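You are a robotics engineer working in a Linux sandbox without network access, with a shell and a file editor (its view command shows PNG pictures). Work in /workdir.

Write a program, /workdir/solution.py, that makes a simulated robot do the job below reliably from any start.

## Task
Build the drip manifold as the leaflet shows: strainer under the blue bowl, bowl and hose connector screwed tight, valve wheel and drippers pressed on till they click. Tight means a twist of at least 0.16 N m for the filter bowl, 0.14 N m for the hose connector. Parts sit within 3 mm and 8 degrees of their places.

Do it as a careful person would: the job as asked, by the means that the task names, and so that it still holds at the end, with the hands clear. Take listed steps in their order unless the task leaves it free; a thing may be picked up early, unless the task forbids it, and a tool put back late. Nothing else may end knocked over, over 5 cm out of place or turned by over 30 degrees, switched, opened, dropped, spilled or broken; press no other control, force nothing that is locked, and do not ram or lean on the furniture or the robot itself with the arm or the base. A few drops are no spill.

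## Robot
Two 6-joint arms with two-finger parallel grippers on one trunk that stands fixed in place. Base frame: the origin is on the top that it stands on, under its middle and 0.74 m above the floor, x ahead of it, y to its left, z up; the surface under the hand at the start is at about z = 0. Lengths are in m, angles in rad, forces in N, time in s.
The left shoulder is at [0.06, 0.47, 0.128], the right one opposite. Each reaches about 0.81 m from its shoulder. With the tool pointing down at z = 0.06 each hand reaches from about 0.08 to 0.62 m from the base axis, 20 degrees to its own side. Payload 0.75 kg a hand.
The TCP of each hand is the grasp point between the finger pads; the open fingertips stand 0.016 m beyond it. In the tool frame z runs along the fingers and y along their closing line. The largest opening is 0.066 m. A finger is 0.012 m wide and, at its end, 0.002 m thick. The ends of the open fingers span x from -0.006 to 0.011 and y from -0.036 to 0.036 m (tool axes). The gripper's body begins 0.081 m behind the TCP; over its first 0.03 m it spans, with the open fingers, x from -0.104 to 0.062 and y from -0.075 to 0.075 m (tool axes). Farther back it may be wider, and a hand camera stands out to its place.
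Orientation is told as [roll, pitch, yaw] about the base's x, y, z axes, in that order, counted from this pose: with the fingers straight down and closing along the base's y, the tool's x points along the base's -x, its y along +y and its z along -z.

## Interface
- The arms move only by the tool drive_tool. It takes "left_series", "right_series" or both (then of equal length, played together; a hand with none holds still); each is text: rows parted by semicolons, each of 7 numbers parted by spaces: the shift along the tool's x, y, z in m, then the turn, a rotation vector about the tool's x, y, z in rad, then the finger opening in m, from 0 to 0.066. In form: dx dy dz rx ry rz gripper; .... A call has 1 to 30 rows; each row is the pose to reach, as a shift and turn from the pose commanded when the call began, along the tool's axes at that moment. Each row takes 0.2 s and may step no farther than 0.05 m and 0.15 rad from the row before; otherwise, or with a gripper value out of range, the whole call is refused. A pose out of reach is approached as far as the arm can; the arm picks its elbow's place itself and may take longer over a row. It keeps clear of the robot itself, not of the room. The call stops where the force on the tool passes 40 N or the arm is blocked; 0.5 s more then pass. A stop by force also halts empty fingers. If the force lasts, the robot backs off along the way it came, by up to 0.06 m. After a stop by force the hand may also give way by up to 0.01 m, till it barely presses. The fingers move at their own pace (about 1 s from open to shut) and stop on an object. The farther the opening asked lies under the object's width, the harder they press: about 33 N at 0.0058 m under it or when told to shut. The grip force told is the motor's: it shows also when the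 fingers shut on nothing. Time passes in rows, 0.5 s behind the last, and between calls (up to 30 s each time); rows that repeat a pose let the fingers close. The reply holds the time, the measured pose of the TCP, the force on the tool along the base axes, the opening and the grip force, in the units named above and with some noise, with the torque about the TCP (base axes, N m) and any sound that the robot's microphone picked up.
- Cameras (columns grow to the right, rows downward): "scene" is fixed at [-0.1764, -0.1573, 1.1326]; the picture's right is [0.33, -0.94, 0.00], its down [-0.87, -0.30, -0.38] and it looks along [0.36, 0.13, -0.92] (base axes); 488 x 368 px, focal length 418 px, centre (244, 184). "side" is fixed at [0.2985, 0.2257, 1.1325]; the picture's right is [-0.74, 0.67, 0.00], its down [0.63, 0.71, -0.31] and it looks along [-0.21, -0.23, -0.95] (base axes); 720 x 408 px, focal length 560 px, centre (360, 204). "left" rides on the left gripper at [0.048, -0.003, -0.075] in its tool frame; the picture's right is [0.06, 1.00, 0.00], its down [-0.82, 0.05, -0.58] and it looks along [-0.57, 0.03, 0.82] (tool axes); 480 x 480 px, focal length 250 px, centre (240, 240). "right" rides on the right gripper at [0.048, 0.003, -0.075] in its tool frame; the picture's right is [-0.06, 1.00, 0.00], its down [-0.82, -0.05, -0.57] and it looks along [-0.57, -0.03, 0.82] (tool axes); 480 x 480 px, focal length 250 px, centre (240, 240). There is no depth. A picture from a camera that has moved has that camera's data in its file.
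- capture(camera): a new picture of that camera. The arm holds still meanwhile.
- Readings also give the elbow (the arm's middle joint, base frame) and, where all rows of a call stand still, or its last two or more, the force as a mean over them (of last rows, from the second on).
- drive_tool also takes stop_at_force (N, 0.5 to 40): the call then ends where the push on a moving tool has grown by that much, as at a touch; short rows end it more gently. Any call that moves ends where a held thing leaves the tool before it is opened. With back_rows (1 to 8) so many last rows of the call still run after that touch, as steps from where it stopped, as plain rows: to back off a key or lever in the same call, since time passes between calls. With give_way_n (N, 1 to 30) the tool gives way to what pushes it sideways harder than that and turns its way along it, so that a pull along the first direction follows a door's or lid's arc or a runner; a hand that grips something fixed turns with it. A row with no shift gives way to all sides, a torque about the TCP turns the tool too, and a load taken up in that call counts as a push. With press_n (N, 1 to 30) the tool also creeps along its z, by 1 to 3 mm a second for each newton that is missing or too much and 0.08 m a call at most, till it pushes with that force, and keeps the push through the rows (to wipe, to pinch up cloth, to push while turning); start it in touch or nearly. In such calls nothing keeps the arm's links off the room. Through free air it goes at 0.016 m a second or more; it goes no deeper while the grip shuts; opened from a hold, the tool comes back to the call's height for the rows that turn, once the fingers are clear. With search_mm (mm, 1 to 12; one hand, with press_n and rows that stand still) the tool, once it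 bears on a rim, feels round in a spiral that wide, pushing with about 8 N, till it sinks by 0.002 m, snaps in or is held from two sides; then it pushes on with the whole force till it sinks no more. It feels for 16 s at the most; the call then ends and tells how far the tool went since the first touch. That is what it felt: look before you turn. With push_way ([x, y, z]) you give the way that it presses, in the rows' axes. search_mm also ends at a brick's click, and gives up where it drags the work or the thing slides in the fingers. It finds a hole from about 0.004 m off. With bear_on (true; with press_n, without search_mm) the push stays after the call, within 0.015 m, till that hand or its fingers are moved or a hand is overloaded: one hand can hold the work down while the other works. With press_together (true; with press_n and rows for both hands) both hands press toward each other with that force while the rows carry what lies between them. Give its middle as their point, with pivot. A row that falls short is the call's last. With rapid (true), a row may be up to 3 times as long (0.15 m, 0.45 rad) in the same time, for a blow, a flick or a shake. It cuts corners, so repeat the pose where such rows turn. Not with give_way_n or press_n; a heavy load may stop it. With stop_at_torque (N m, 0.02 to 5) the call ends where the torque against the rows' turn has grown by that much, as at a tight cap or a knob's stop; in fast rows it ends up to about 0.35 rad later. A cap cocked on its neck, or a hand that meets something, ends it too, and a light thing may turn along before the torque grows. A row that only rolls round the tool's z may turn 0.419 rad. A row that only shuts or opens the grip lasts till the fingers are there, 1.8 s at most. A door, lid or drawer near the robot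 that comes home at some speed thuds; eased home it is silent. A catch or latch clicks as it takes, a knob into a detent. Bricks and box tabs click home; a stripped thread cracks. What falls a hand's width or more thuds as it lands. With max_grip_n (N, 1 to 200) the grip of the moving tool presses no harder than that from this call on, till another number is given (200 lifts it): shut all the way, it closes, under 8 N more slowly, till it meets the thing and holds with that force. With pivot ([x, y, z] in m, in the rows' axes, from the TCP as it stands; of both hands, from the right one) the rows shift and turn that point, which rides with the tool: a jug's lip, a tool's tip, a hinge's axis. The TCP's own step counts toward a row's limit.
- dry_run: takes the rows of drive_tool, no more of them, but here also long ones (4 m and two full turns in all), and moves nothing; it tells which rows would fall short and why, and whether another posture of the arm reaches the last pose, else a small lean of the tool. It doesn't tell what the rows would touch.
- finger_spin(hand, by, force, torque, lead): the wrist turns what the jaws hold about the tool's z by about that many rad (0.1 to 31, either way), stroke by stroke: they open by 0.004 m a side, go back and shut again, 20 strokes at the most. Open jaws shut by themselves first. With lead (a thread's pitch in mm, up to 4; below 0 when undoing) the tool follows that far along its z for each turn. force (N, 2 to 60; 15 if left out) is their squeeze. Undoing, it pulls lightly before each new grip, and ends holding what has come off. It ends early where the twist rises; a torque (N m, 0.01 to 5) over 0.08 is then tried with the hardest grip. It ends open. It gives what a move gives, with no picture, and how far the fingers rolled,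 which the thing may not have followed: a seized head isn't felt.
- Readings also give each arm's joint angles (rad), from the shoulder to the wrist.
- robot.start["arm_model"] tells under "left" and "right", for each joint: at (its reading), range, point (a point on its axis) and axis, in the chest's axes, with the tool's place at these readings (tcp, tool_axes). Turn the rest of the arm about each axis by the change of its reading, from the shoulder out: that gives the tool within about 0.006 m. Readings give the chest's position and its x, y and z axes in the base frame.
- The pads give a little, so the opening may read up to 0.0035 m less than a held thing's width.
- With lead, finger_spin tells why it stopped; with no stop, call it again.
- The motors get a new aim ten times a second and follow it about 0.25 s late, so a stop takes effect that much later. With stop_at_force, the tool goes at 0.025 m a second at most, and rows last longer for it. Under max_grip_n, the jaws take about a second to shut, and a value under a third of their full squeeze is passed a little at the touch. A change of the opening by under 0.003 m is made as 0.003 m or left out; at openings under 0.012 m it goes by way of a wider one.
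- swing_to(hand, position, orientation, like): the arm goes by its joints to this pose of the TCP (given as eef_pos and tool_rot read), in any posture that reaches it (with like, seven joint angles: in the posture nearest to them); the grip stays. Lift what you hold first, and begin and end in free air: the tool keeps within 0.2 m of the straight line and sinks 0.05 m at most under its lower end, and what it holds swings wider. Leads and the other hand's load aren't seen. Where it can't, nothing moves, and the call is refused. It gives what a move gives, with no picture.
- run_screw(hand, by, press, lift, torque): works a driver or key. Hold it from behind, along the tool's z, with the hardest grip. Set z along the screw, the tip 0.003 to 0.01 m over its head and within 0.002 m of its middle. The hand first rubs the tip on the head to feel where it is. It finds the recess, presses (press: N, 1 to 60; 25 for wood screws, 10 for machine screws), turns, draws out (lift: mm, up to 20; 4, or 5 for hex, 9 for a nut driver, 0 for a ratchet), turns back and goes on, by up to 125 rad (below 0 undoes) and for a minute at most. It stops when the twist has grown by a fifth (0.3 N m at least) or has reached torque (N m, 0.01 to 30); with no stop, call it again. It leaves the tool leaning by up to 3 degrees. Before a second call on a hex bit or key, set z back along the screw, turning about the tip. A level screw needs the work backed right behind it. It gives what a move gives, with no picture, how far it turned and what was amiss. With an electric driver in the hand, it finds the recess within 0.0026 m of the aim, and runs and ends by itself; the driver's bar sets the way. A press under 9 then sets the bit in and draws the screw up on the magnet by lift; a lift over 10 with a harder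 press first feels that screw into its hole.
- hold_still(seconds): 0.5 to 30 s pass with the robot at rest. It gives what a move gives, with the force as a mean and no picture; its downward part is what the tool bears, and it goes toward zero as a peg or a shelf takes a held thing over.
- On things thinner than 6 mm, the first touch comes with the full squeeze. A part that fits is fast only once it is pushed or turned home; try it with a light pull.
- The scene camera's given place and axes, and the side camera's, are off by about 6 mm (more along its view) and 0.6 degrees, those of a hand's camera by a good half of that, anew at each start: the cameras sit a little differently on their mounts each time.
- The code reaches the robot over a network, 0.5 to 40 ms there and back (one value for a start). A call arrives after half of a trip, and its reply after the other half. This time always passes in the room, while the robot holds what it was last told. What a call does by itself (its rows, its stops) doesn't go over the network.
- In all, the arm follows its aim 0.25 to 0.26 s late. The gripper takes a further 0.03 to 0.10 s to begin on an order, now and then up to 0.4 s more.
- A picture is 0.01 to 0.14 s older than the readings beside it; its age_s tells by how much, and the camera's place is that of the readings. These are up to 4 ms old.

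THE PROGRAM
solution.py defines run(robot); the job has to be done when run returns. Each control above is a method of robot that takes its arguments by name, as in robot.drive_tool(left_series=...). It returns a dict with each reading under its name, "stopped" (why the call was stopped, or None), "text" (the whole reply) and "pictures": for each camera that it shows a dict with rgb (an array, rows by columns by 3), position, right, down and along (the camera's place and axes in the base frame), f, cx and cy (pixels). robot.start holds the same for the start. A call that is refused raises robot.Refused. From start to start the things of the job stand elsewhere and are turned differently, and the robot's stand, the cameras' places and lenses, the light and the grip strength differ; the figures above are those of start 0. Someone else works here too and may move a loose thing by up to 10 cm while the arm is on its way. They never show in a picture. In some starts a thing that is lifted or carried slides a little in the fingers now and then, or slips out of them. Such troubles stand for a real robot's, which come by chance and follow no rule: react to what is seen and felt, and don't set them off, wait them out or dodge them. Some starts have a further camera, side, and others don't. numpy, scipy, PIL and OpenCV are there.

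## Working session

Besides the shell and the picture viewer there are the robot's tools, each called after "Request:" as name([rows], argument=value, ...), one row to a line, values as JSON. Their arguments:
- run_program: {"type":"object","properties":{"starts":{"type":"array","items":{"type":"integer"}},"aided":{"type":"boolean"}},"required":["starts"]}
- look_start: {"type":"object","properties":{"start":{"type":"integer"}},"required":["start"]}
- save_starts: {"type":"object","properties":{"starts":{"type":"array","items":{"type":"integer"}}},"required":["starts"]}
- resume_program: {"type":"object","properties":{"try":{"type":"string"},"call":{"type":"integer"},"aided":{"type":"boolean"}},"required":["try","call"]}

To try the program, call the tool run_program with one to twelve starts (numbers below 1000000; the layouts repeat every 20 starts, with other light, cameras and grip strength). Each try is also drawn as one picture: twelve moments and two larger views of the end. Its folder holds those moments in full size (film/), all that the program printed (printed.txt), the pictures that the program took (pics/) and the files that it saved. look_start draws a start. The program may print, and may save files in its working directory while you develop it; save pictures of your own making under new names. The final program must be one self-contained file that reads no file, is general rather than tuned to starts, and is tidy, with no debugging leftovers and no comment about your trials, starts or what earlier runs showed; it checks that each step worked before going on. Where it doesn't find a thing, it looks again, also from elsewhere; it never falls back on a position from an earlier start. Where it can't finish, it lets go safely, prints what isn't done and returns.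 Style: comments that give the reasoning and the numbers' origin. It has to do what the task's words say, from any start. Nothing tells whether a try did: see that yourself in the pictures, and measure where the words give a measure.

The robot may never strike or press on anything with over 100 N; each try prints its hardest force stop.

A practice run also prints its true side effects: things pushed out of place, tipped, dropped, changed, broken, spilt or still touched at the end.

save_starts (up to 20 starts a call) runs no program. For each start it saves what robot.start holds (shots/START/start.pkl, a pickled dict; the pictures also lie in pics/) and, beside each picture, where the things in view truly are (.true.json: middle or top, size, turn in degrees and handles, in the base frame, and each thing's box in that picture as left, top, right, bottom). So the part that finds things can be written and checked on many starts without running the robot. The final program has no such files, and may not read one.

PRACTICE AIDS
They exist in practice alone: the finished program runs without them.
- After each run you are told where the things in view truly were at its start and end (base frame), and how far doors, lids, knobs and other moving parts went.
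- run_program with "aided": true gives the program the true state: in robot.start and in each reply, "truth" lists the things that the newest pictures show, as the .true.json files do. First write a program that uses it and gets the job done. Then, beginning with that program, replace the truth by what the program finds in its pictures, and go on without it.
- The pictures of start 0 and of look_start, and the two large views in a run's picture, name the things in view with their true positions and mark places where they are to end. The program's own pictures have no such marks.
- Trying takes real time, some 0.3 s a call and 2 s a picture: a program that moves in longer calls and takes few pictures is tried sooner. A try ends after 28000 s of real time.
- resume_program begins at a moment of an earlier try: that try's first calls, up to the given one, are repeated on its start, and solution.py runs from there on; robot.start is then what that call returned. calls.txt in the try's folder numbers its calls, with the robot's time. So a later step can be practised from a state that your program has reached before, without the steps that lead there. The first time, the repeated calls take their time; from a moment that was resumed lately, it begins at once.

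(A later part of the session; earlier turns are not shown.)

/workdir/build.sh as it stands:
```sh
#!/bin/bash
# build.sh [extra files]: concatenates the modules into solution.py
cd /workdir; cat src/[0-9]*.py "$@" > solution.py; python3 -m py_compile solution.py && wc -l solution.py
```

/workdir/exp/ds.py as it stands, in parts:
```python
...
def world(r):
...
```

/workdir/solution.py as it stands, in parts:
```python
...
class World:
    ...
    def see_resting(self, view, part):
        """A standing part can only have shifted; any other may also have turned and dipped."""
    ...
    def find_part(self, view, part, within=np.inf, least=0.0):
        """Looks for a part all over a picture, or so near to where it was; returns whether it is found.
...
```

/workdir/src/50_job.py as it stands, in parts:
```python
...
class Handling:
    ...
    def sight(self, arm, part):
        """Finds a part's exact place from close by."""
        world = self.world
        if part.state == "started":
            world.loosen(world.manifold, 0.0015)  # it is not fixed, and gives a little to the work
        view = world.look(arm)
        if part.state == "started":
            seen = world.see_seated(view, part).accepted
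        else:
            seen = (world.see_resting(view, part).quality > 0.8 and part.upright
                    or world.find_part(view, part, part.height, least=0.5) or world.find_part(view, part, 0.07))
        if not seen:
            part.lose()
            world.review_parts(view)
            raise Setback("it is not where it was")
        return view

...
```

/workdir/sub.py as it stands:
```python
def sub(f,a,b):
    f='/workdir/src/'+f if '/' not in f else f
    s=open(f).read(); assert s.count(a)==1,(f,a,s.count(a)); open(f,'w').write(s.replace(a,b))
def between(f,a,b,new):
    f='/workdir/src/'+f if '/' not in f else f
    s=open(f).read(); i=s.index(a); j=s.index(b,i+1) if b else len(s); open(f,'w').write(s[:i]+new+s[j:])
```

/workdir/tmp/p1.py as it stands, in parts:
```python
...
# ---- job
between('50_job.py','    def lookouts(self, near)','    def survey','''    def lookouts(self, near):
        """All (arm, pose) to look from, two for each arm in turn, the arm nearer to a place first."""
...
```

View /workdir/view/a.png

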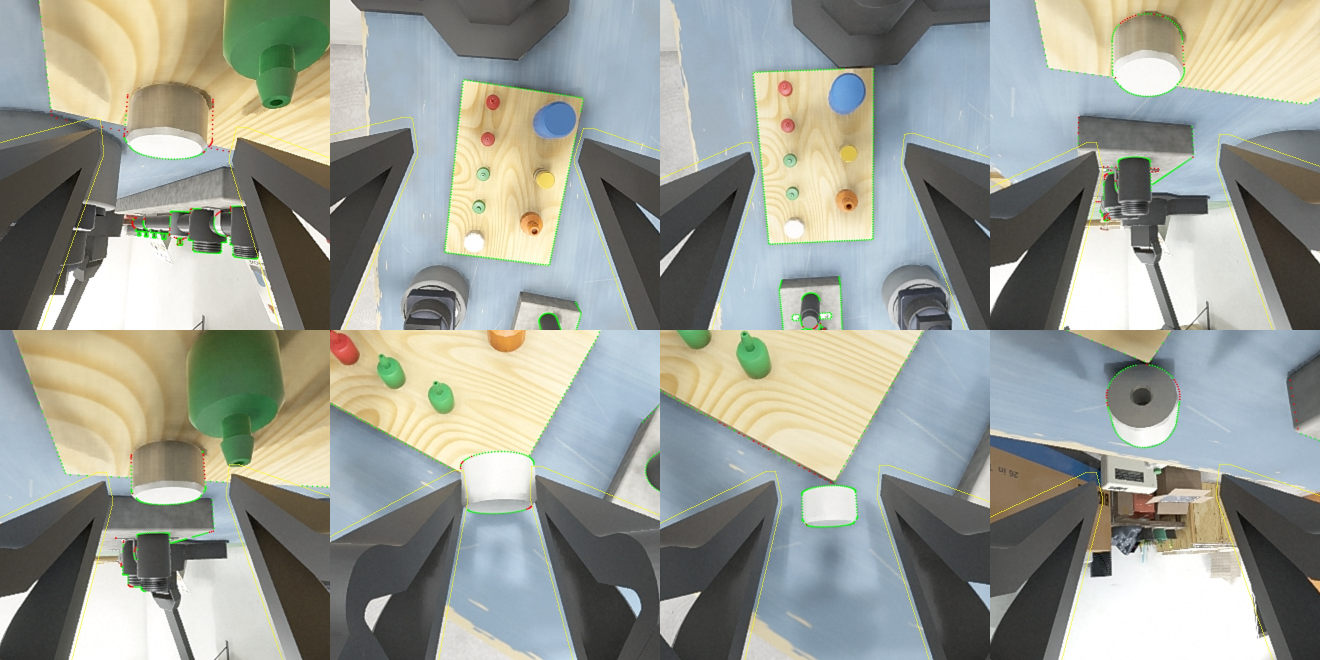

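```bash
cd /workdir && python3 - <<'E'
from sub import *
sub('50_job.py','''        else:
            seen = (world.see_resting(view, part).quality > 0.8 and part.upright
                    or world.find_part(view, part, part.height, least=0.5) or world.find_part(view, part, 0.07))
''','''        else:  # for a fallen part, other poses are tried even where the known one fits
            fits = world.see_resting(view, part).quality > 0.8
            seen = (fits and part.upright or world.find_part(view, part, part.height, least=0.5)
                    or world.find_part(view, part, 0.07) or fits)
''')
E
./build.sh; awk 'length>120' solution.py | wc -l; grep -c -i "truth\|pickle\|open(\|debug" solution.py
```

```text
2167 solution.py
0
0
```

Request:
run_program(starts=[63001,63024,63045,63067,63089,63110,63131,63153,63176,63197,63218,63223])

```text
start 63001: the program ran to its end; ended at 919 s after 649 calls; force stops 0; side effects: none; picture: runs/030_start63001/film.png
truly, at the start (base frame, m): drip manifold middle [0.146, -0.149, 0.04], turned -89.0 degrees; strainer middle [0.095, 0.235, 0.037], turned 89.0 degrees; filter bowl middle [0.097, 0.31, 0.041], turned 89.0 degrees; hose connector middle [0.094, 0.16, 0.03], turned 89.0 degrees; valve wheel middle [0.011, 0.121, 0.018], turned 89.0 degrees; red dripper middle [0.015, 0.326, 0.022], turned 89.0 degrees; green dripper middle [0.013, 0.226, 0.022], turned 89.0 degrees; green dripper middle [0.012, 0.176, 0.022], turned 89.0 degrees; red dripper middle [0.014, 0.276, 0.022], turned 89.0 degrees; scrap tray middle [0.296, -0.68, 0.013], turned -85.0 degrees
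truly, at the end (base frame, m): drip manifold middle [0.146, -0.148, 0.04], turned -89.0 degrees; strainer middle [0.144, -0.058, 0.096], turned 75.0 degrees; filter bowl middle [0.144, -0.058, 0.1], turned 101.0 degrees; hose connector middle [0.143, 0.007, 0.089], turned 63.0 degrees; valve wheel middle [0.146, -0.126, 0.077], turned 19.0 degrees; red dripper middle [0.147, -0.181, 0.077], turned 150.0 degrees; green dripper middle [0.149, -0.261, 0.077], turned 77.0 degrees; green dripper middle [0.148, -0.221, 0.077], turned 92.0 degrees; red dripper middle [0.15, -0.301, 0.077], turned 134.0 degrees; fittings board middle [0.053, 0.22, 0.005], turned -91.0 degrees; manifold leaflet middle [0.342, 0.018, 0.133], turned -88.0 degrees; scrap tray middle [0.296, -0.68, 0.013], turned -85.0 degrees
The manifold is built.

start 63024: the program ran to its end; ended at 912 s after 647 calls; force stops 0; side effects: none; picture: runs/030_start63024/film.png
truly, at the start (base frame, m): drip manifold middle [0.174, -0.141, 0.04], turned -90.0 degrees; strainer middle [0.178, 0.248, 0.037], turned 89.0 degrees; filter bowl middle [0.179, 0.323, 0.041], turned 89.0 degrees; hose connector middle [0.177, 0.173, 0.03], turned 89.0 degrees; valve wheel middle [0.094, 0.134, 0.018], turned 89.0 degrees; red dripper middle [0.097, 0.339, 0.022], turned 89.0 degrees; green dripper middle [0.096, 0.239, 0.022], turned 89.0 degrees; green dripper middle [0.095, 0.189, 0.022], turned 89.0 degrees; red dripper middle [0.097, 0.289, 0.022], turned 89.0 degrees; scrap tray middle [0.27, -0.679, 0.013], turned -89.0 degrees; fittings board middle [0.136, 0.234, 0.005], turned -91.0 degrees; manifold leaflet middle [0.395, -0.047, 0.133], turned -88.0 degrees
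truly, at the end (base frame, m): drip manifold middle [0.174, -0.141, 0.04], turned -90.0 degrees; strainer middle [0.174, -0.051, 0.096], turned 43.0 degrees; filter bowl middle [0.175, -0.051, 0.1], turned 113.0 degrees; hose connector middle [0.175, 0.014, 0.089], turned 51.0 degrees; valve wheel middle [0.174, -0.119, 0.077], turned 73.0 degrees; red dripper middle [0.173, -0.294, 0.077], turned 43.0 degrees; green dripper middle [0.174, -0.214, 0.077], turned 58.0 degrees; green dripper middle [0.174, -0.254, 0.077], turned 59.0 degrees; red dripper middle [0.174, -0.174, 0.077], turned 73.0 degrees; fittings board middle [0.136, 0.234, 0.005], turned -91.0 degrees; manifold leaflet middle [0.395, -0.047, 0.133], turned -88.0 degrees; scrap tray middle [0.27, -0.679, 0.013], turned -89.0 degrees
The manifold is built.

start 63045: the program ran to its end; ended at 881 s after 624 calls; force stops 0; side effects: none; picture: runs/030_start63045/film.png
truly, at the start (base frame, m): drip manifold middle [0.152, -0.145, 0.04], turned -92.0 degrees; strainer middle [0.106, 0.239, 0.037], turned 94.0 degrees; filter bowl middle [0.101, 0.313, 0.041], turned 94.0 degrees; hose connector middle [0.112, 0.164, 0.03], turned 94.0 degrees; valve wheel middle [0.033, 0.118, 0.018], turned 94.0 degrees; red dripper middle [0.018, 0.323, 0.022], turned 94.0 degrees; green dripper middle [0.025, 0.223, 0.022], turned 94.0 degrees; green dripper middle [0.029, 0.173, 0.022], turned 94.0 degrees; red dripper middle [0.022, 0.273, 0.022], turned 94.0 degrees; manifold leaflet middle [0.376, 0.006, 0.133], turned -71.0 degrees; fittings board middle [0.066, 0.221, 0.005], turned -86.0 degrees
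truly, at the end (base frame, m): drip manifold middle [0.151, -0.145, 0.04], turned -92.0 degrees; strainer middle [0.155, -0.054, 0.096], turned -29.0 degrees; filter bowl middle [0.155, -0.055, 0.1], turned 97.0 degrees; hose connector middle [0.157, 0.01, 0.089], turned 90.0 degrees; valve wheel middle [0.152, -0.123, 0.077], turned 47.0 degrees; red dripper middle [0.15, -0.178, 0.077], turned 168.0 degrees; green dripper middle [0.149, -0.218, 0.077], turned 92.0 degrees; green dripper middle [0.147, -0.258, 0.077], turned 76.0 degrees; red dripper middle [0.146, -0.297, 0.077], turned 77.0 degrees; fittings board middle [0.066, 0.221, 0.005], turned -86.0 degrees; manifold leaflet middle [0.376, 0.006, 0.133], turned -71.0 degrees; scrap tray middle [0.27, -0.684, 0.013], turned -86.0 degrees
truly, parts that move: slit tray blank front side wall turns from 90 (shut) to 0 (open) degrees: 0 at the start, 0 to 0 on the way, 0 at the end; slit tray blank front right corner tab turns from 90 (shut) to 0 (open) degrees: 0 at the start, 0 to 0 on the way, 0 at the end; slit tray blank right end wall turns from 90 (shut) to 0 (open) degrees: 0 at the start, 0 to 0 on the way, 0 at the end
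The manifold is built.

start 63067: the program ran to its end; ended at 872 s after 626 calls; force stops 0; side effects: none; picture: runs/030_start63067/film.png
truly, at the start (base frame, m): drip manifold middle [0.139, -0.142, 0.04], turned -88.0 degrees; strainer middle [0.148, 0.25, 0.037], turned 89.0 degrees; filter bowl middle [0.149, 0.325, 0.041], turned 89.0 degrees; hose connector middle [0.147, 0.175, 0.03], turned 89.0 degrees; valve wheel middle [0.064, 0.137, 0.018], turned 89.0 degrees; red dripper middle [0.068, 0.342, 0.022], turned 89.0 degrees; green dripper middle [0.066, 0.242, 0.022], turned 89.0 degrees; green dripper middle [0.065, 0.192, 0.022], turned 89.0 degrees; red dripper middle [0.067, 0.292, 0.022], turned 89.0 degrees; scrap tray middle [0.272, -0.677, 0.013], turned -88.0 degrees; fittings board middle [0.106, 0.236, 0.005], turned -91.0 degrees; manifold leaflet middle [0.366, -0.032, 0.133], turned -87.0 degrees
truly, at the end (base frame, m): drip manifold middle [0.139, -0.142, 0.04], turned -88.0 degrees; strainer middle [0.135, -0.051, 0.096], turned 180.0 degrees; filter bowl middle [0.135, -0.052, 0.1], turned 38.0 degrees; hose connector middle [0.133, 0.013, 0.089], turned 77.0 degrees; valve wheel middle [0.138, -0.12, 0.077], turned 76.0 degrees; red dripper middle [0.14, -0.175, 0.077], turned 122.0 degrees; green dripper middle [0.141, -0.215, 0.077], turned 122.0 degrees; green dripper middle [0.143, -0.255, 0.077], turned 61.0 degrees; red dripper middle [0.144, -0.295, 0.077], turned 77.0 degrees; fittings board middle [0.106, 0.236, 0.005], turned -91.0 degrees; manifold leaflet middle [0.366, -0.032, 0.133], turned -87.0 degrees; scrap tray middle [0.272, -0.677, 0.013], turned -88.0 degrees
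The manifold is built.

start 63089: the program ran to its end; ended at 916 s after 687 calls; force stops 0; side effects: none; picture: runs/030_start63089/film.png
truly, at the start (base frame, m): drip manifold middle [0.12, -0.174, 0.04], turned -88.0 degrees; strainer middle [0.123, 0.209, 0.037], turned 88.0 degrees; filter bowl middle [0.125, 0.284, 0.041], turned 88.0 degrees; hose connector middle [0.121, 0.134, 0.03], turned 88.0 degrees; valve wheel middle [0.038, 0.097, 0.018], turned 88.0 degrees; red dripper middle [0.044, 0.302, 0.022], turned 88.0 degrees; green dripper middle [0.041, 0.202, 0.022], turned 88.0 degrees; green dripper middle [0.039, 0.152, 0.022], turned 88.0 degrees; red dripper middle [0.042, 0.252, 0.022], turned 88.0 degrees; scrap tray middle [0.193, -0.725, 0.013], turned -92.0 degrees; manifold leaflet middle [0.442, -0.05, 0.133], turned -78.0 degrees
truly, at the end (base frame, m): drip manifold middle [0.12, -0.174, 0.04], turned -88.0 degrees; strainer middle [0.117, -0.085, 0.096], turned 90.0 degrees; filter bowl middle [0.117, -0.085, 0.1], turned 100.0 degrees; hose connector middle [0.115, -0.02, 0.089], turned 85.0 degrees; valve wheel middle [0.119, -0.152, 0.077], turned -120.0 degrees; red dripper middle [0.121, -0.207, 0.077], turned 104.0 degrees; green dripper middle [0.122, -0.247, 0.077], turned 104.0 degrees; green dripper middle [0.123, -0.287, 0.077], turned 105.0 degrees; red dripper middle [0.125, -0.327, 0.077], turned 90.0 degrees; fittings board middle [0.081, 0.196, 0.005], turned -92.0 degrees; manifold leaflet middle [0.442, -0.05, 0.133], turned -78.0 degrees
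The manifold is built.

start 63110: the program ran to its end; ended at 934 s after 672 calls; force stops 0; side effects: none; picture: runs/030_start63110/film.png
truly, at the start (base frame, m): drip manifold middle [0.175, 0.139, 0.04], turned 89.0 degrees; strainer middle [0.101, -0.251, 0.037], turned -92.0 degrees; filter bowl middle [0.099, -0.326, 0.041], turned -92.0 degrees; hose connector middle [0.104, -0.176, 0.03], turned -92.0 degrees; valve wheel middle [0.187, -0.139, 0.018], turned -92.0 degrees; red dripper middle [0.18, -0.344, 0.022], turned -92.0 degrees; green dripper middle [0.183, -0.244, 0.022], turned -92.0 degrees; green dripper middle [0.185, -0.194, 0.022], turned -92.0 degrees; red dripper middle [0.182, -0.294, 0.022], turned -92.0 degrees; fittings board middle [0.144, -0.237, 0.005], turned 88.0 degrees
truly, at the end (base frame, m): drip manifold middle [0.175, 0.138, 0.04], turned 89.0 degrees; strainer middle [0.173, 0.049, 0.096], turned 26.0 degrees; filter bowl middle [0.173, 0.048, 0.1], turned -50.0 degrees; hose connector middle [0.171, -0.017, 0.089], turned -87.0 degrees; valve wheel middle [0.174, 0.116, 0.077], turned -108.0 degrees; red dripper middle [0.178, 0.291, 0.077], turned -64.0 degrees; green dripper middle [0.177, 0.251, 0.077], turned -125.0 degrees; green dripper middle [0.176, 0.211, 0.077], turned -125.0 degrees; red dripper middle [0.175, 0.171, 0.077], turned -108.0 degrees; fittings board middle [0.144, -0.237, 0.005], turned 88.0 degrees
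truly, parts that move: slit tray blank front left corner tab turns from 90 (shut) to 0 (open) degrees: 0 at the start, 0 to 0 on the way, 0 at the end; slit tray blank left end wall turns from 90 (shut) to 0 (open) degrees: 0 at the start, 0 to 0 on the way, 0 at the end
The manifold is built.

start 63131: the program ran to its end; ended at 1007 s after 778 calls; force stops 0; side effects: none; picture: runs/030_start63131/film.png
truly, at the start (base frame, m): drip manifold middle [0.211, -0.143, 0.04], turned -73.0 degrees; strainer middle [0.2, 0.235, 0.037], turned 86.0 degrees; filter bowl middle [0.205, 0.309, 0.041], turned 86.0 degrees; hose connector middle [0.195, 0.16, 0.03], turned 86.0 degrees; valve wheel middle [0.111, 0.125, 0.018], turned 86.0 degrees; red dripper middle [0.125, 0.33, 0.022], turned 86.0 degrees; green dripper middle [0.118, 0.23, 0.022], turned 86.0 degrees; green dripper middle [0.114, 0.18, 0.022], turned 86.0 degrees; red dripper middle [0.121, 0.28, 0.022], turned 86.0 degrees; scrap tray middle [0.235, -0.702, 0.013], turned -94.0 degrees; fittings board middle [0.157, 0.222, 0.005], turned -94.0 degrees
truly, at the end (base frame, m): drip manifold middle [0.211, -0.143, 0.04], turned -73.0 degrees; strainer middle [0.185, -0.057, 0.096], turned 103.0 degrees; filter bowl middle [0.185, -0.057, 0.1], turned 172.0 degrees; hose connector middle [0.167, 0.006, 0.089], turned 78.0 degrees; valve wheel middle [0.205, -0.122, 0.077], turned 56.0 degrees; red dripper middle [0.255, -0.289, 0.077], turned -168.0 degrees; green dripper middle [0.232, -0.213, 0.077], turned 117.0 degrees; green dripper middle [0.244, -0.251, 0.077], turned 88.0 degrees; red dripper middle [0.221, -0.174, 0.077], turned 72.0 degrees; fittings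 board middle [0.157, 0.222, 0.005], turned -94.0 degrees
The manifold is built.

start 63153: the program ran to its end; ended at 930 s after 677 calls; force stops 0; side effects: none; picture: runs/030_start63153/film.png
truly, at the start (base frame, m): drip manifold middle [0.187, -0.156, 0.04], turned -93.0 degrees; strainer middle [0.187, 0.231, 0.037], turned 84.0 degrees; filter bowl middle [0.196, 0.306, 0.041], turned 84.0 degrees; hose connector middle [0.179, 0.157, 0.03], turned 84.0 degrees; valve wheel middle [0.093, 0.126, 0.018], turned 84.0 degrees; red dripper middle [0.116, 0.33, 0.022], turned 84.0 degrees; green dripper middle [0.105, 0.231, 0.022], turned 84.0 degrees; green dripper middle [0.099, 0.181, 0.022], turned 84.0 degrees; red dripper middle [0.11, 0.28, 0.022], turned 84.0 degrees; scrap tray middle [0.211, -0.705, 0.013], turned -95.0 degrees; fittings board middle [0.144, 0.221, 0.005], turned -96.0 degrees; manifold leaflet middle [0.472, -0.052, 0.133], turned -81.0 degrees
truly, at the end (base frame, m): drip manifold middle [0.187, -0.155, 0.04], turned -93.0 degrees; strainer middle [0.191, -0.066, 0.096], turned 52.0 degrees; filter bowl middle [0.192, -0.065, 0.1], turned 19.0 degrees; hose connector middle [0.195, 0.0, 0.089], turned 89.0 degrees; valve wheel middle [0.188, -0.133, 0.077], turned 65.0 degrees; red dripper middle [0.178, -0.308, 0.077], turned 162.0 degrees; green dripper middle [0.183, -0.228, 0.077], turned 39.0 degrees; green dripper middle [0.18, -0.268, 0.077], turned 37.0 degrees; red dripper middle [0.185, -0.188, 0.077], turned 38.0 degrees; fittings board middle [0.144, 0.221, 0.005], turned -96.0 degrees; manifold leaflet middle [0.472, -0.052, 0.133], turned -81.0 degrees
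The manifold is built.

start 63176: the program ran to its end; ended at 899 s after 661 calls; force stops 0; side effects: none; picture: runs/030_start63176/film.png
truly, at the start (base frame, m): drip manifold middle [0.145, 0.169, 0.04], turned 86.0 degrees; strainer middle [0.062, -0.209, 0.037], turned -96.0 degrees; filter bowl middle [0.054, -0.283, 0.041], turned -96.0 degrees; hose connector middle [0.069, -0.134, 0.03], turned -96.0 degrees; valve wheel middle [0.155, -0.102, 0.018], turned -96.0 degrees; red dripper middle [0.135, -0.306, 0.022], turned -96.0 degrees; green dripper middle [0.144, -0.207, 0.022], turned -96.0 degrees; green dripper middle [0.149, -0.157, 0.022], turned -96.0 degrees; red dripper middle [0.14, -0.257, 0.022], turned -96.0 degrees; fittings board middle [0.105, -0.198, 0.005], turned 84.0 degrees
truly, at the end (base frame, m): drip manifold middle [0.145, 0.169, 0.04], turned 86.0 degrees; strainer middle [0.138, 0.079, 0.096], turned -115.0 degrees; filter bowl middle [0.138, 0.079, 0.1], turned -107.0 degrees; hose connector middle [0.133, 0.014, 0.089], turned -129.0 degrees; valve wheel middle [0.143, 0.147, 0.077], turned -101.0 degrees; red dripper middle [0.147, 0.201, 0.077], turned -71.0 degrees; green dripper middle [0.15, 0.241, 0.077], turned -85.0 degrees; green dripper middle [0.154, 0.281, 0.077], turned -85.0 degrees; red dripper middle [0.157, 0.321, 0.077], turned -70.0 degrees; fittings board middle [0.105, -0.198, 0.005], turned 84.0 degrees
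truly, parts that move: slit tray blank front side wall turns from 90 (shut) to 0 (open) degrees: 0 at the start, 0 to 0 on the way, 0 at the end; slit tray blank front right corner tab turns from 90 (shut) to 0 (open) degrees: 0 at the start, 0 to 0 on the way, 0 at the end; slit tray blank right end wall turns from 90 (shut) to 0 (open) degrees: 0 at the start, 0 to 0 on the way, 0 at the end
The manifold is built.

start 63197: the program ran to its end; ended at 936 s after 694 calls; force stops 0; side effects: none; picture: runs/030_start63197/film.png
truly, at the start (base frame, m): drip manifold middle [0.152, -0.148, 0.04], turned -93.0 degrees; strainer middle [0.175, 0.248, 0.037], turned 90.0 degrees; filter bowl middle [0.175, 0.323, 0.041], turned 90.0 degrees; hose connector middle [0.174, 0.173, 0.03], turned 90.0 degrees; valve wheel middle [0.092, 0.133, 0.018], turned 90.0 degrees; red dripper middle [0.094, 0.338, 0.022], turned 90.0 degrees; green dripper middle [0.093, 0.238, 0.022], turned 90.0 degrees; green dripper middle [0.092, 0.188, 0.022], turned 90.0 degrees; red dripper middle [0.093, 0.288, 0.022], turned 90.0 degrees; scrap tray middle [0.266, -0.685, 0.013], turned -90.0 degrees; fittings board middle [0.133, 0.233, 0.005], turned -90.0 degrees; manifold leaflet middle [0.382, -0.088, 0.133], turned -87.0 degrees
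truly, at the end (base frame, m): drip manifold middle [0.152, -0.147, 0.04], turned -93.0 degrees; strainer middle [0.156, -0.058, 0.096], turned 55.0 degrees; filter bowl middle [0.157, -0.058, 0.1], turned 111.0 degrees; hose connector middle [0.16, 0.007, 0.089], turned 87.0 degrees; valve wheel middle [0.153, -0.125, 0.077], turned 71.0 degrees; red dripper middle [0.15, -0.18, 0.077], turned 57.0 degrees; green dripper middle [0.148, -0.22, 0.077], turned 71.0 degrees; green dripper middle [0.145, -0.26, 0.077], turned 71.0 degrees; red dripper middle [0.143, -0.3, 0.077], turned 54.0 degrees; fittings board middle [0.133, 0.233, 0.005], turned -90.0 degrees; manifold leaflet middle [0.382, -0.088, 0.133], turned -87.0 degrees; scrap tray middle [0.266, -0.685, 0.013], turned -90.0 degrees
The manifold is built.

start 63218: the program ran to its end; ended at 984 s after 716 calls; force stops 0; side effects: none; picture: runs/030_start63218/film.png
truly, at the start (base frame, m): drip manifold middle [0.135, -0.166, 0.04], turned -98.0 degrees; strainer middle [0.132, 0.221, 0.037], turned 86.0 degrees; filter bowl middle [0.137, 0.296, 0.041], turned 86.0 degrees; hose connector middle [0.126, 0.146, 0.03], turned 86.0 degrees; valve wheel middle [0.042, 0.112, 0.018], turned 86.0 degrees; red dripper middle [0.056, 0.316, 0.022], turned 86.0 degrees; green dripper middle [0.049, 0.217, 0.022], turned 86.0 degrees; green dripper middle [0.046, 0.167, 0.022], turned 86.0 degrees; red dripper middle [0.052, 0.267, 0.022], turned 86.0 degrees; fittings board middle [0.089, 0.209, 0.005], turned -94.0 degrees; manifold leaflet middle [0.413, 0.073, 0.133], turned -101.0 degrees; scrap tray middle [0.166, -0.715, 0.013], turned -94.0 degrees
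truly, at the end (base frame, m): drip manifold middle [0.134, -0.166, 0.04], turned -98.0 degrees; filter bowl middle [0.147, -0.077, 0.1], turned 89.0 degrees; hose connector middle [0.156, -0.012, 0.089], turned 85.0 degrees; valve wheel middle [0.138, -0.144, 0.077], turned 48.0 degrees; red dripper middle [0.13, -0.198, 0.077], turned 63.0 degrees; green dripper middle [0.124, -0.238, 0.077], turned 62.0 degrees; green dripper middle [0.118, -0.278, 0.077], turned 51.0 degrees; red dripper middle [0.113, -0.317, 0.077], turned 49.0 degrees; manifold leaflet middle [0.413, 0.073, 0.133], turned -101.0 degrees; fittings board middle [0.089, 0.209, 0.005], turned -94.0 degrees
The manifold is built.

start 63223: the program ran to its end; ended at 866 s after 633 calls; force stops 0; side effects: none; picture: runs/030_start63223/film.png
truly, at the start (base frame, m): drip manifold middle [0.159, -0.134, 0.04], turned -90.0 degrees; strainer middle [0.142, 0.243, 0.037], turned 97.0 degrees; filter bowl middle [0.133, 0.317, 0.041], turned 97.0 degrees; hose connector middle [0.151, 0.168, 0.03], turned 97.0 degrees; valve wheel middle [0.074, 0.119, 0.018], turned 97.0 degrees; red dripper middle [0.05, 0.323, 0.022], turned 97.0 degrees; green dripper middle [0.062, 0.224, 0.022], turned 97.0 degrees; green dripper middle [0.067, 0.174, 0.022], turned 97.0 degrees; red dripper middle [0.056, 0.273, 0.022], turned 97.0 degrees; scrap tray middle [0.305, -0.678, 0.013], turned -84.0 degrees
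truly, at the end (base frame, m): drip manifold middle [0.159, -0.133, 0.04], turned -90.0 degrees; strainer middle [0.159, -0.043, 0.096], turned -174.0 degrees; filter bowl middle [0.16, -0.043, 0.1], turned 89.0 degrees; hose connector middle [0.16, 0.022, 0.089], turned 88.0 degrees; valve wheel middle [0.159, -0.111, 0.077], turned 86.0 degrees; red dripper middle [0.159, -0.166, 0.077], turned 83.0 degrees; green dripper middle [0.159, -0.246, 0.077], turned 143.0 degrees; green dripper middle [0.159, -0.206, 0.077], turned 150.0 degrees; red dripper middle [0.158, -0.286, 0.077], turned 83.0 degrees; fittings board middle [0.102, 0.223, 0.005], turned -83.0 degrees; manifold leaflet middle [0.457, 0.078, 0.133], turned -63.0 degrees; scrap tray middle [0.305, -0.678, 0.013], turned -84.0 degrees
The manifold is built.
```

View /workdir/runs/030_start63218/film.png

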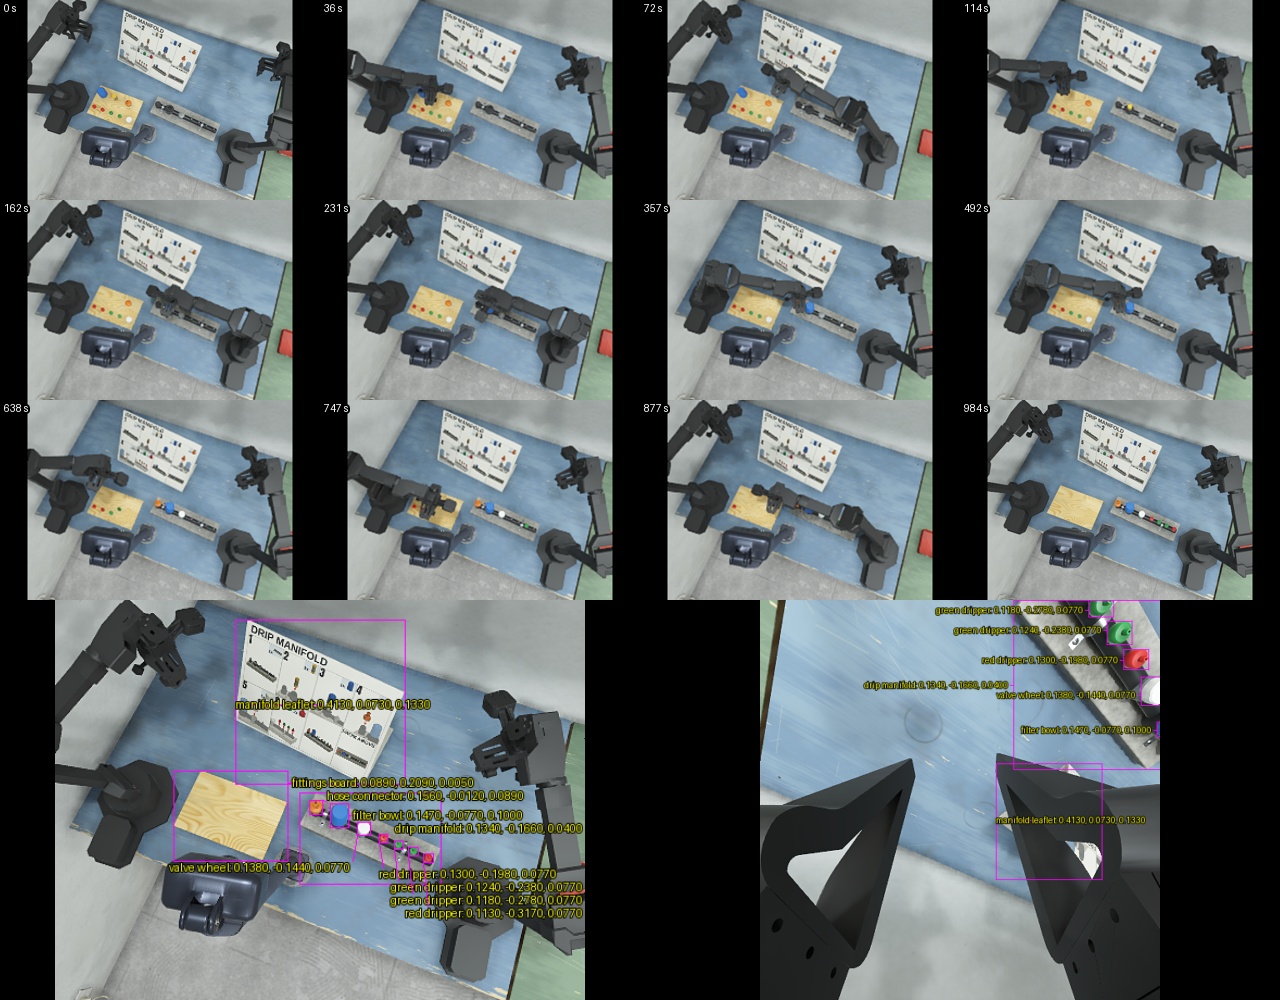

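```bash
cd /workdir && cmp solution.py runs/030_start63218/solution.py && echo "solution.py is the tested file"; python3 - <<'E'
import cv2,glob,numpy as np,os
def sheet(fs,name,cols,size):
    T=[]
    for f in fs:
        t=cv2.resize(cv2.imread(f)[90:390,90:390],(size,size),interpolation=cv2.INTER_AREA); cv2.putText(t,os.path.basename(f)[:5],(2,12),0,0.42,(0,255,255),1); T.append(t)
    while len(T)%cols: T.append(0*T[0])
    cv2.imwrite(name,np.vstack([np.hstack(T[i:i+cols]) for i in range(0,len(T),cols)]))
hand=lambda d:[f for f in sorted(glob.glob(d+'/pics/*.png')) if 'left' in f or 'right' in f]
a=hand('runs/030_start63131'); print(len(a)); sheet(a[-84:],'view/a.png',12,130)
b=hand('runs/030_start63218'); print(len(b)); sheet(b[8:32],'view/b.png',8,180)
E
```

```text
solution.py is the tested file
117
120
```

View /workdir/view/a.png

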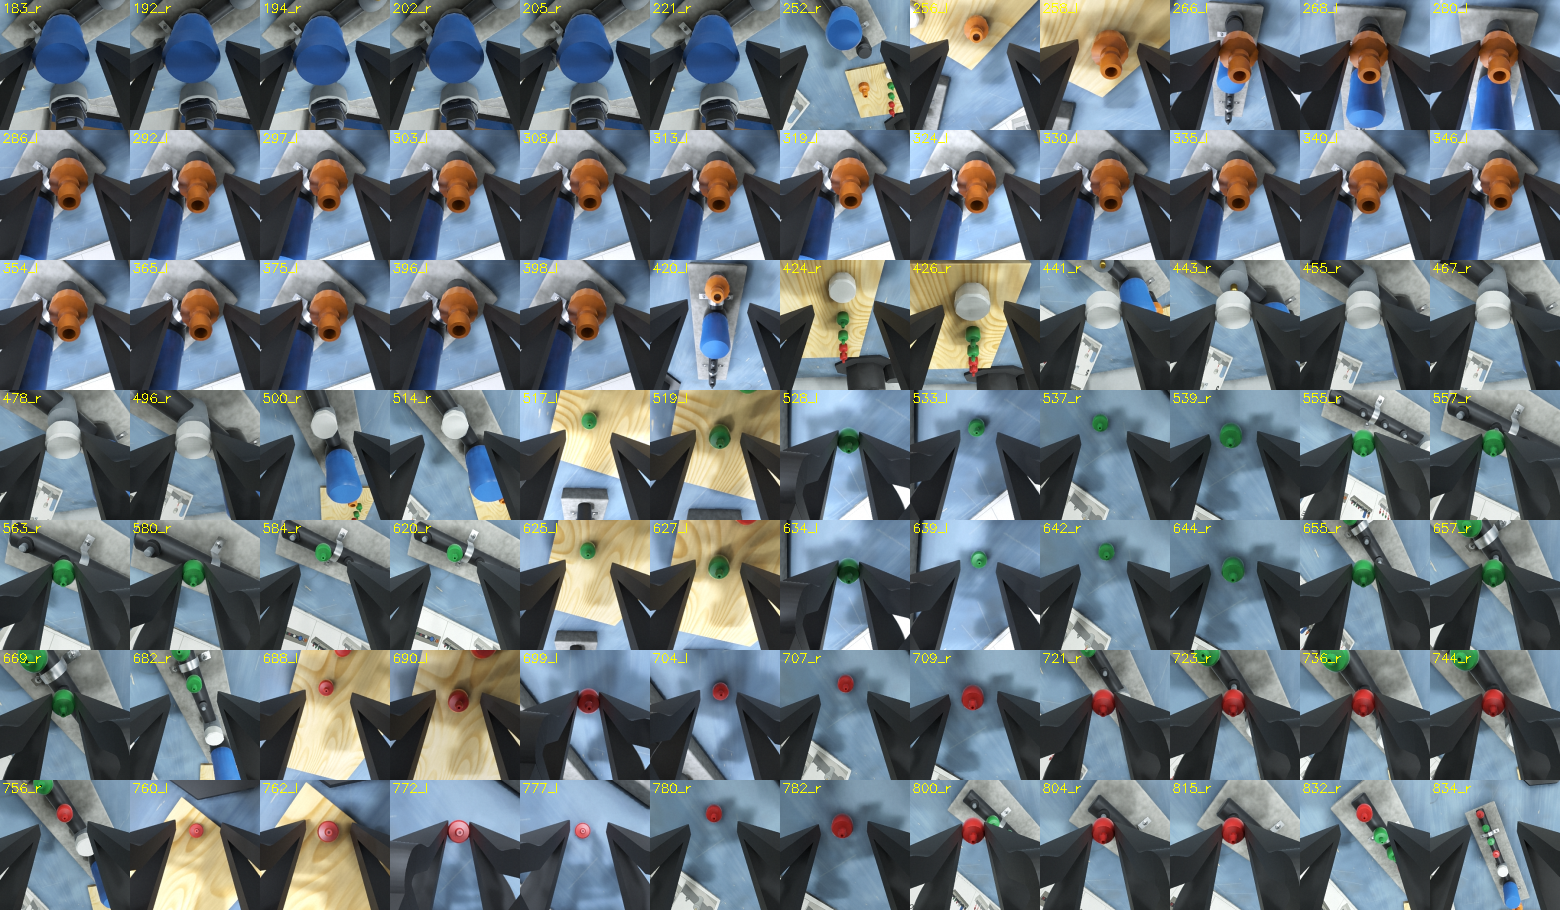

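View /workdir/view/b.png

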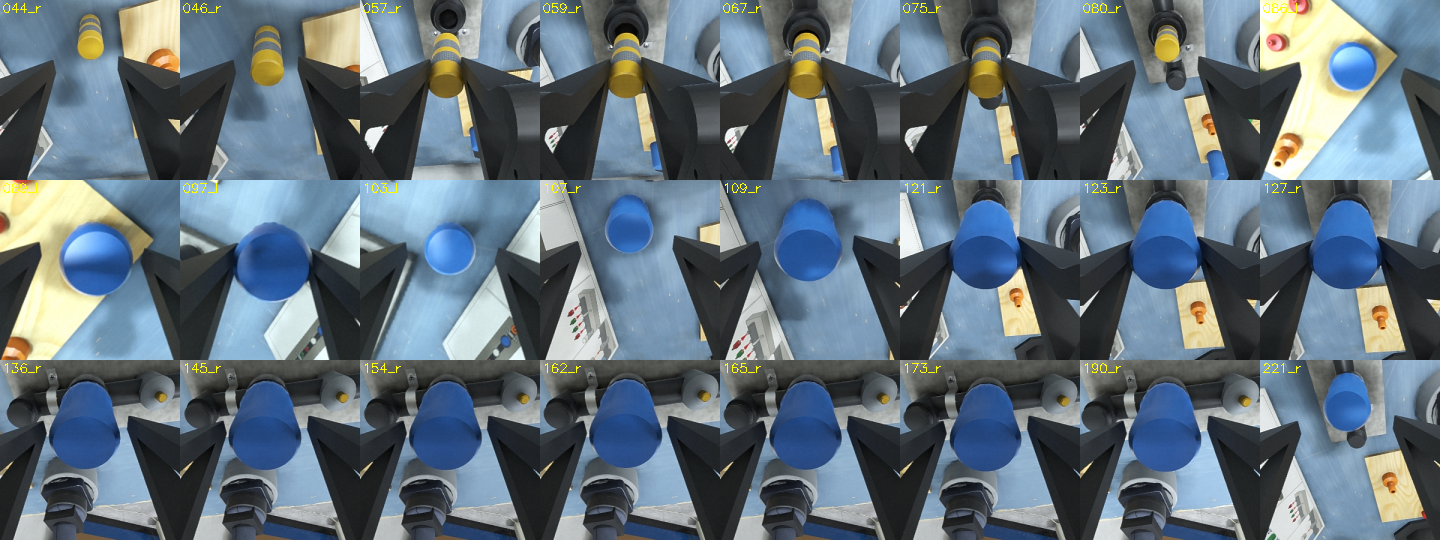

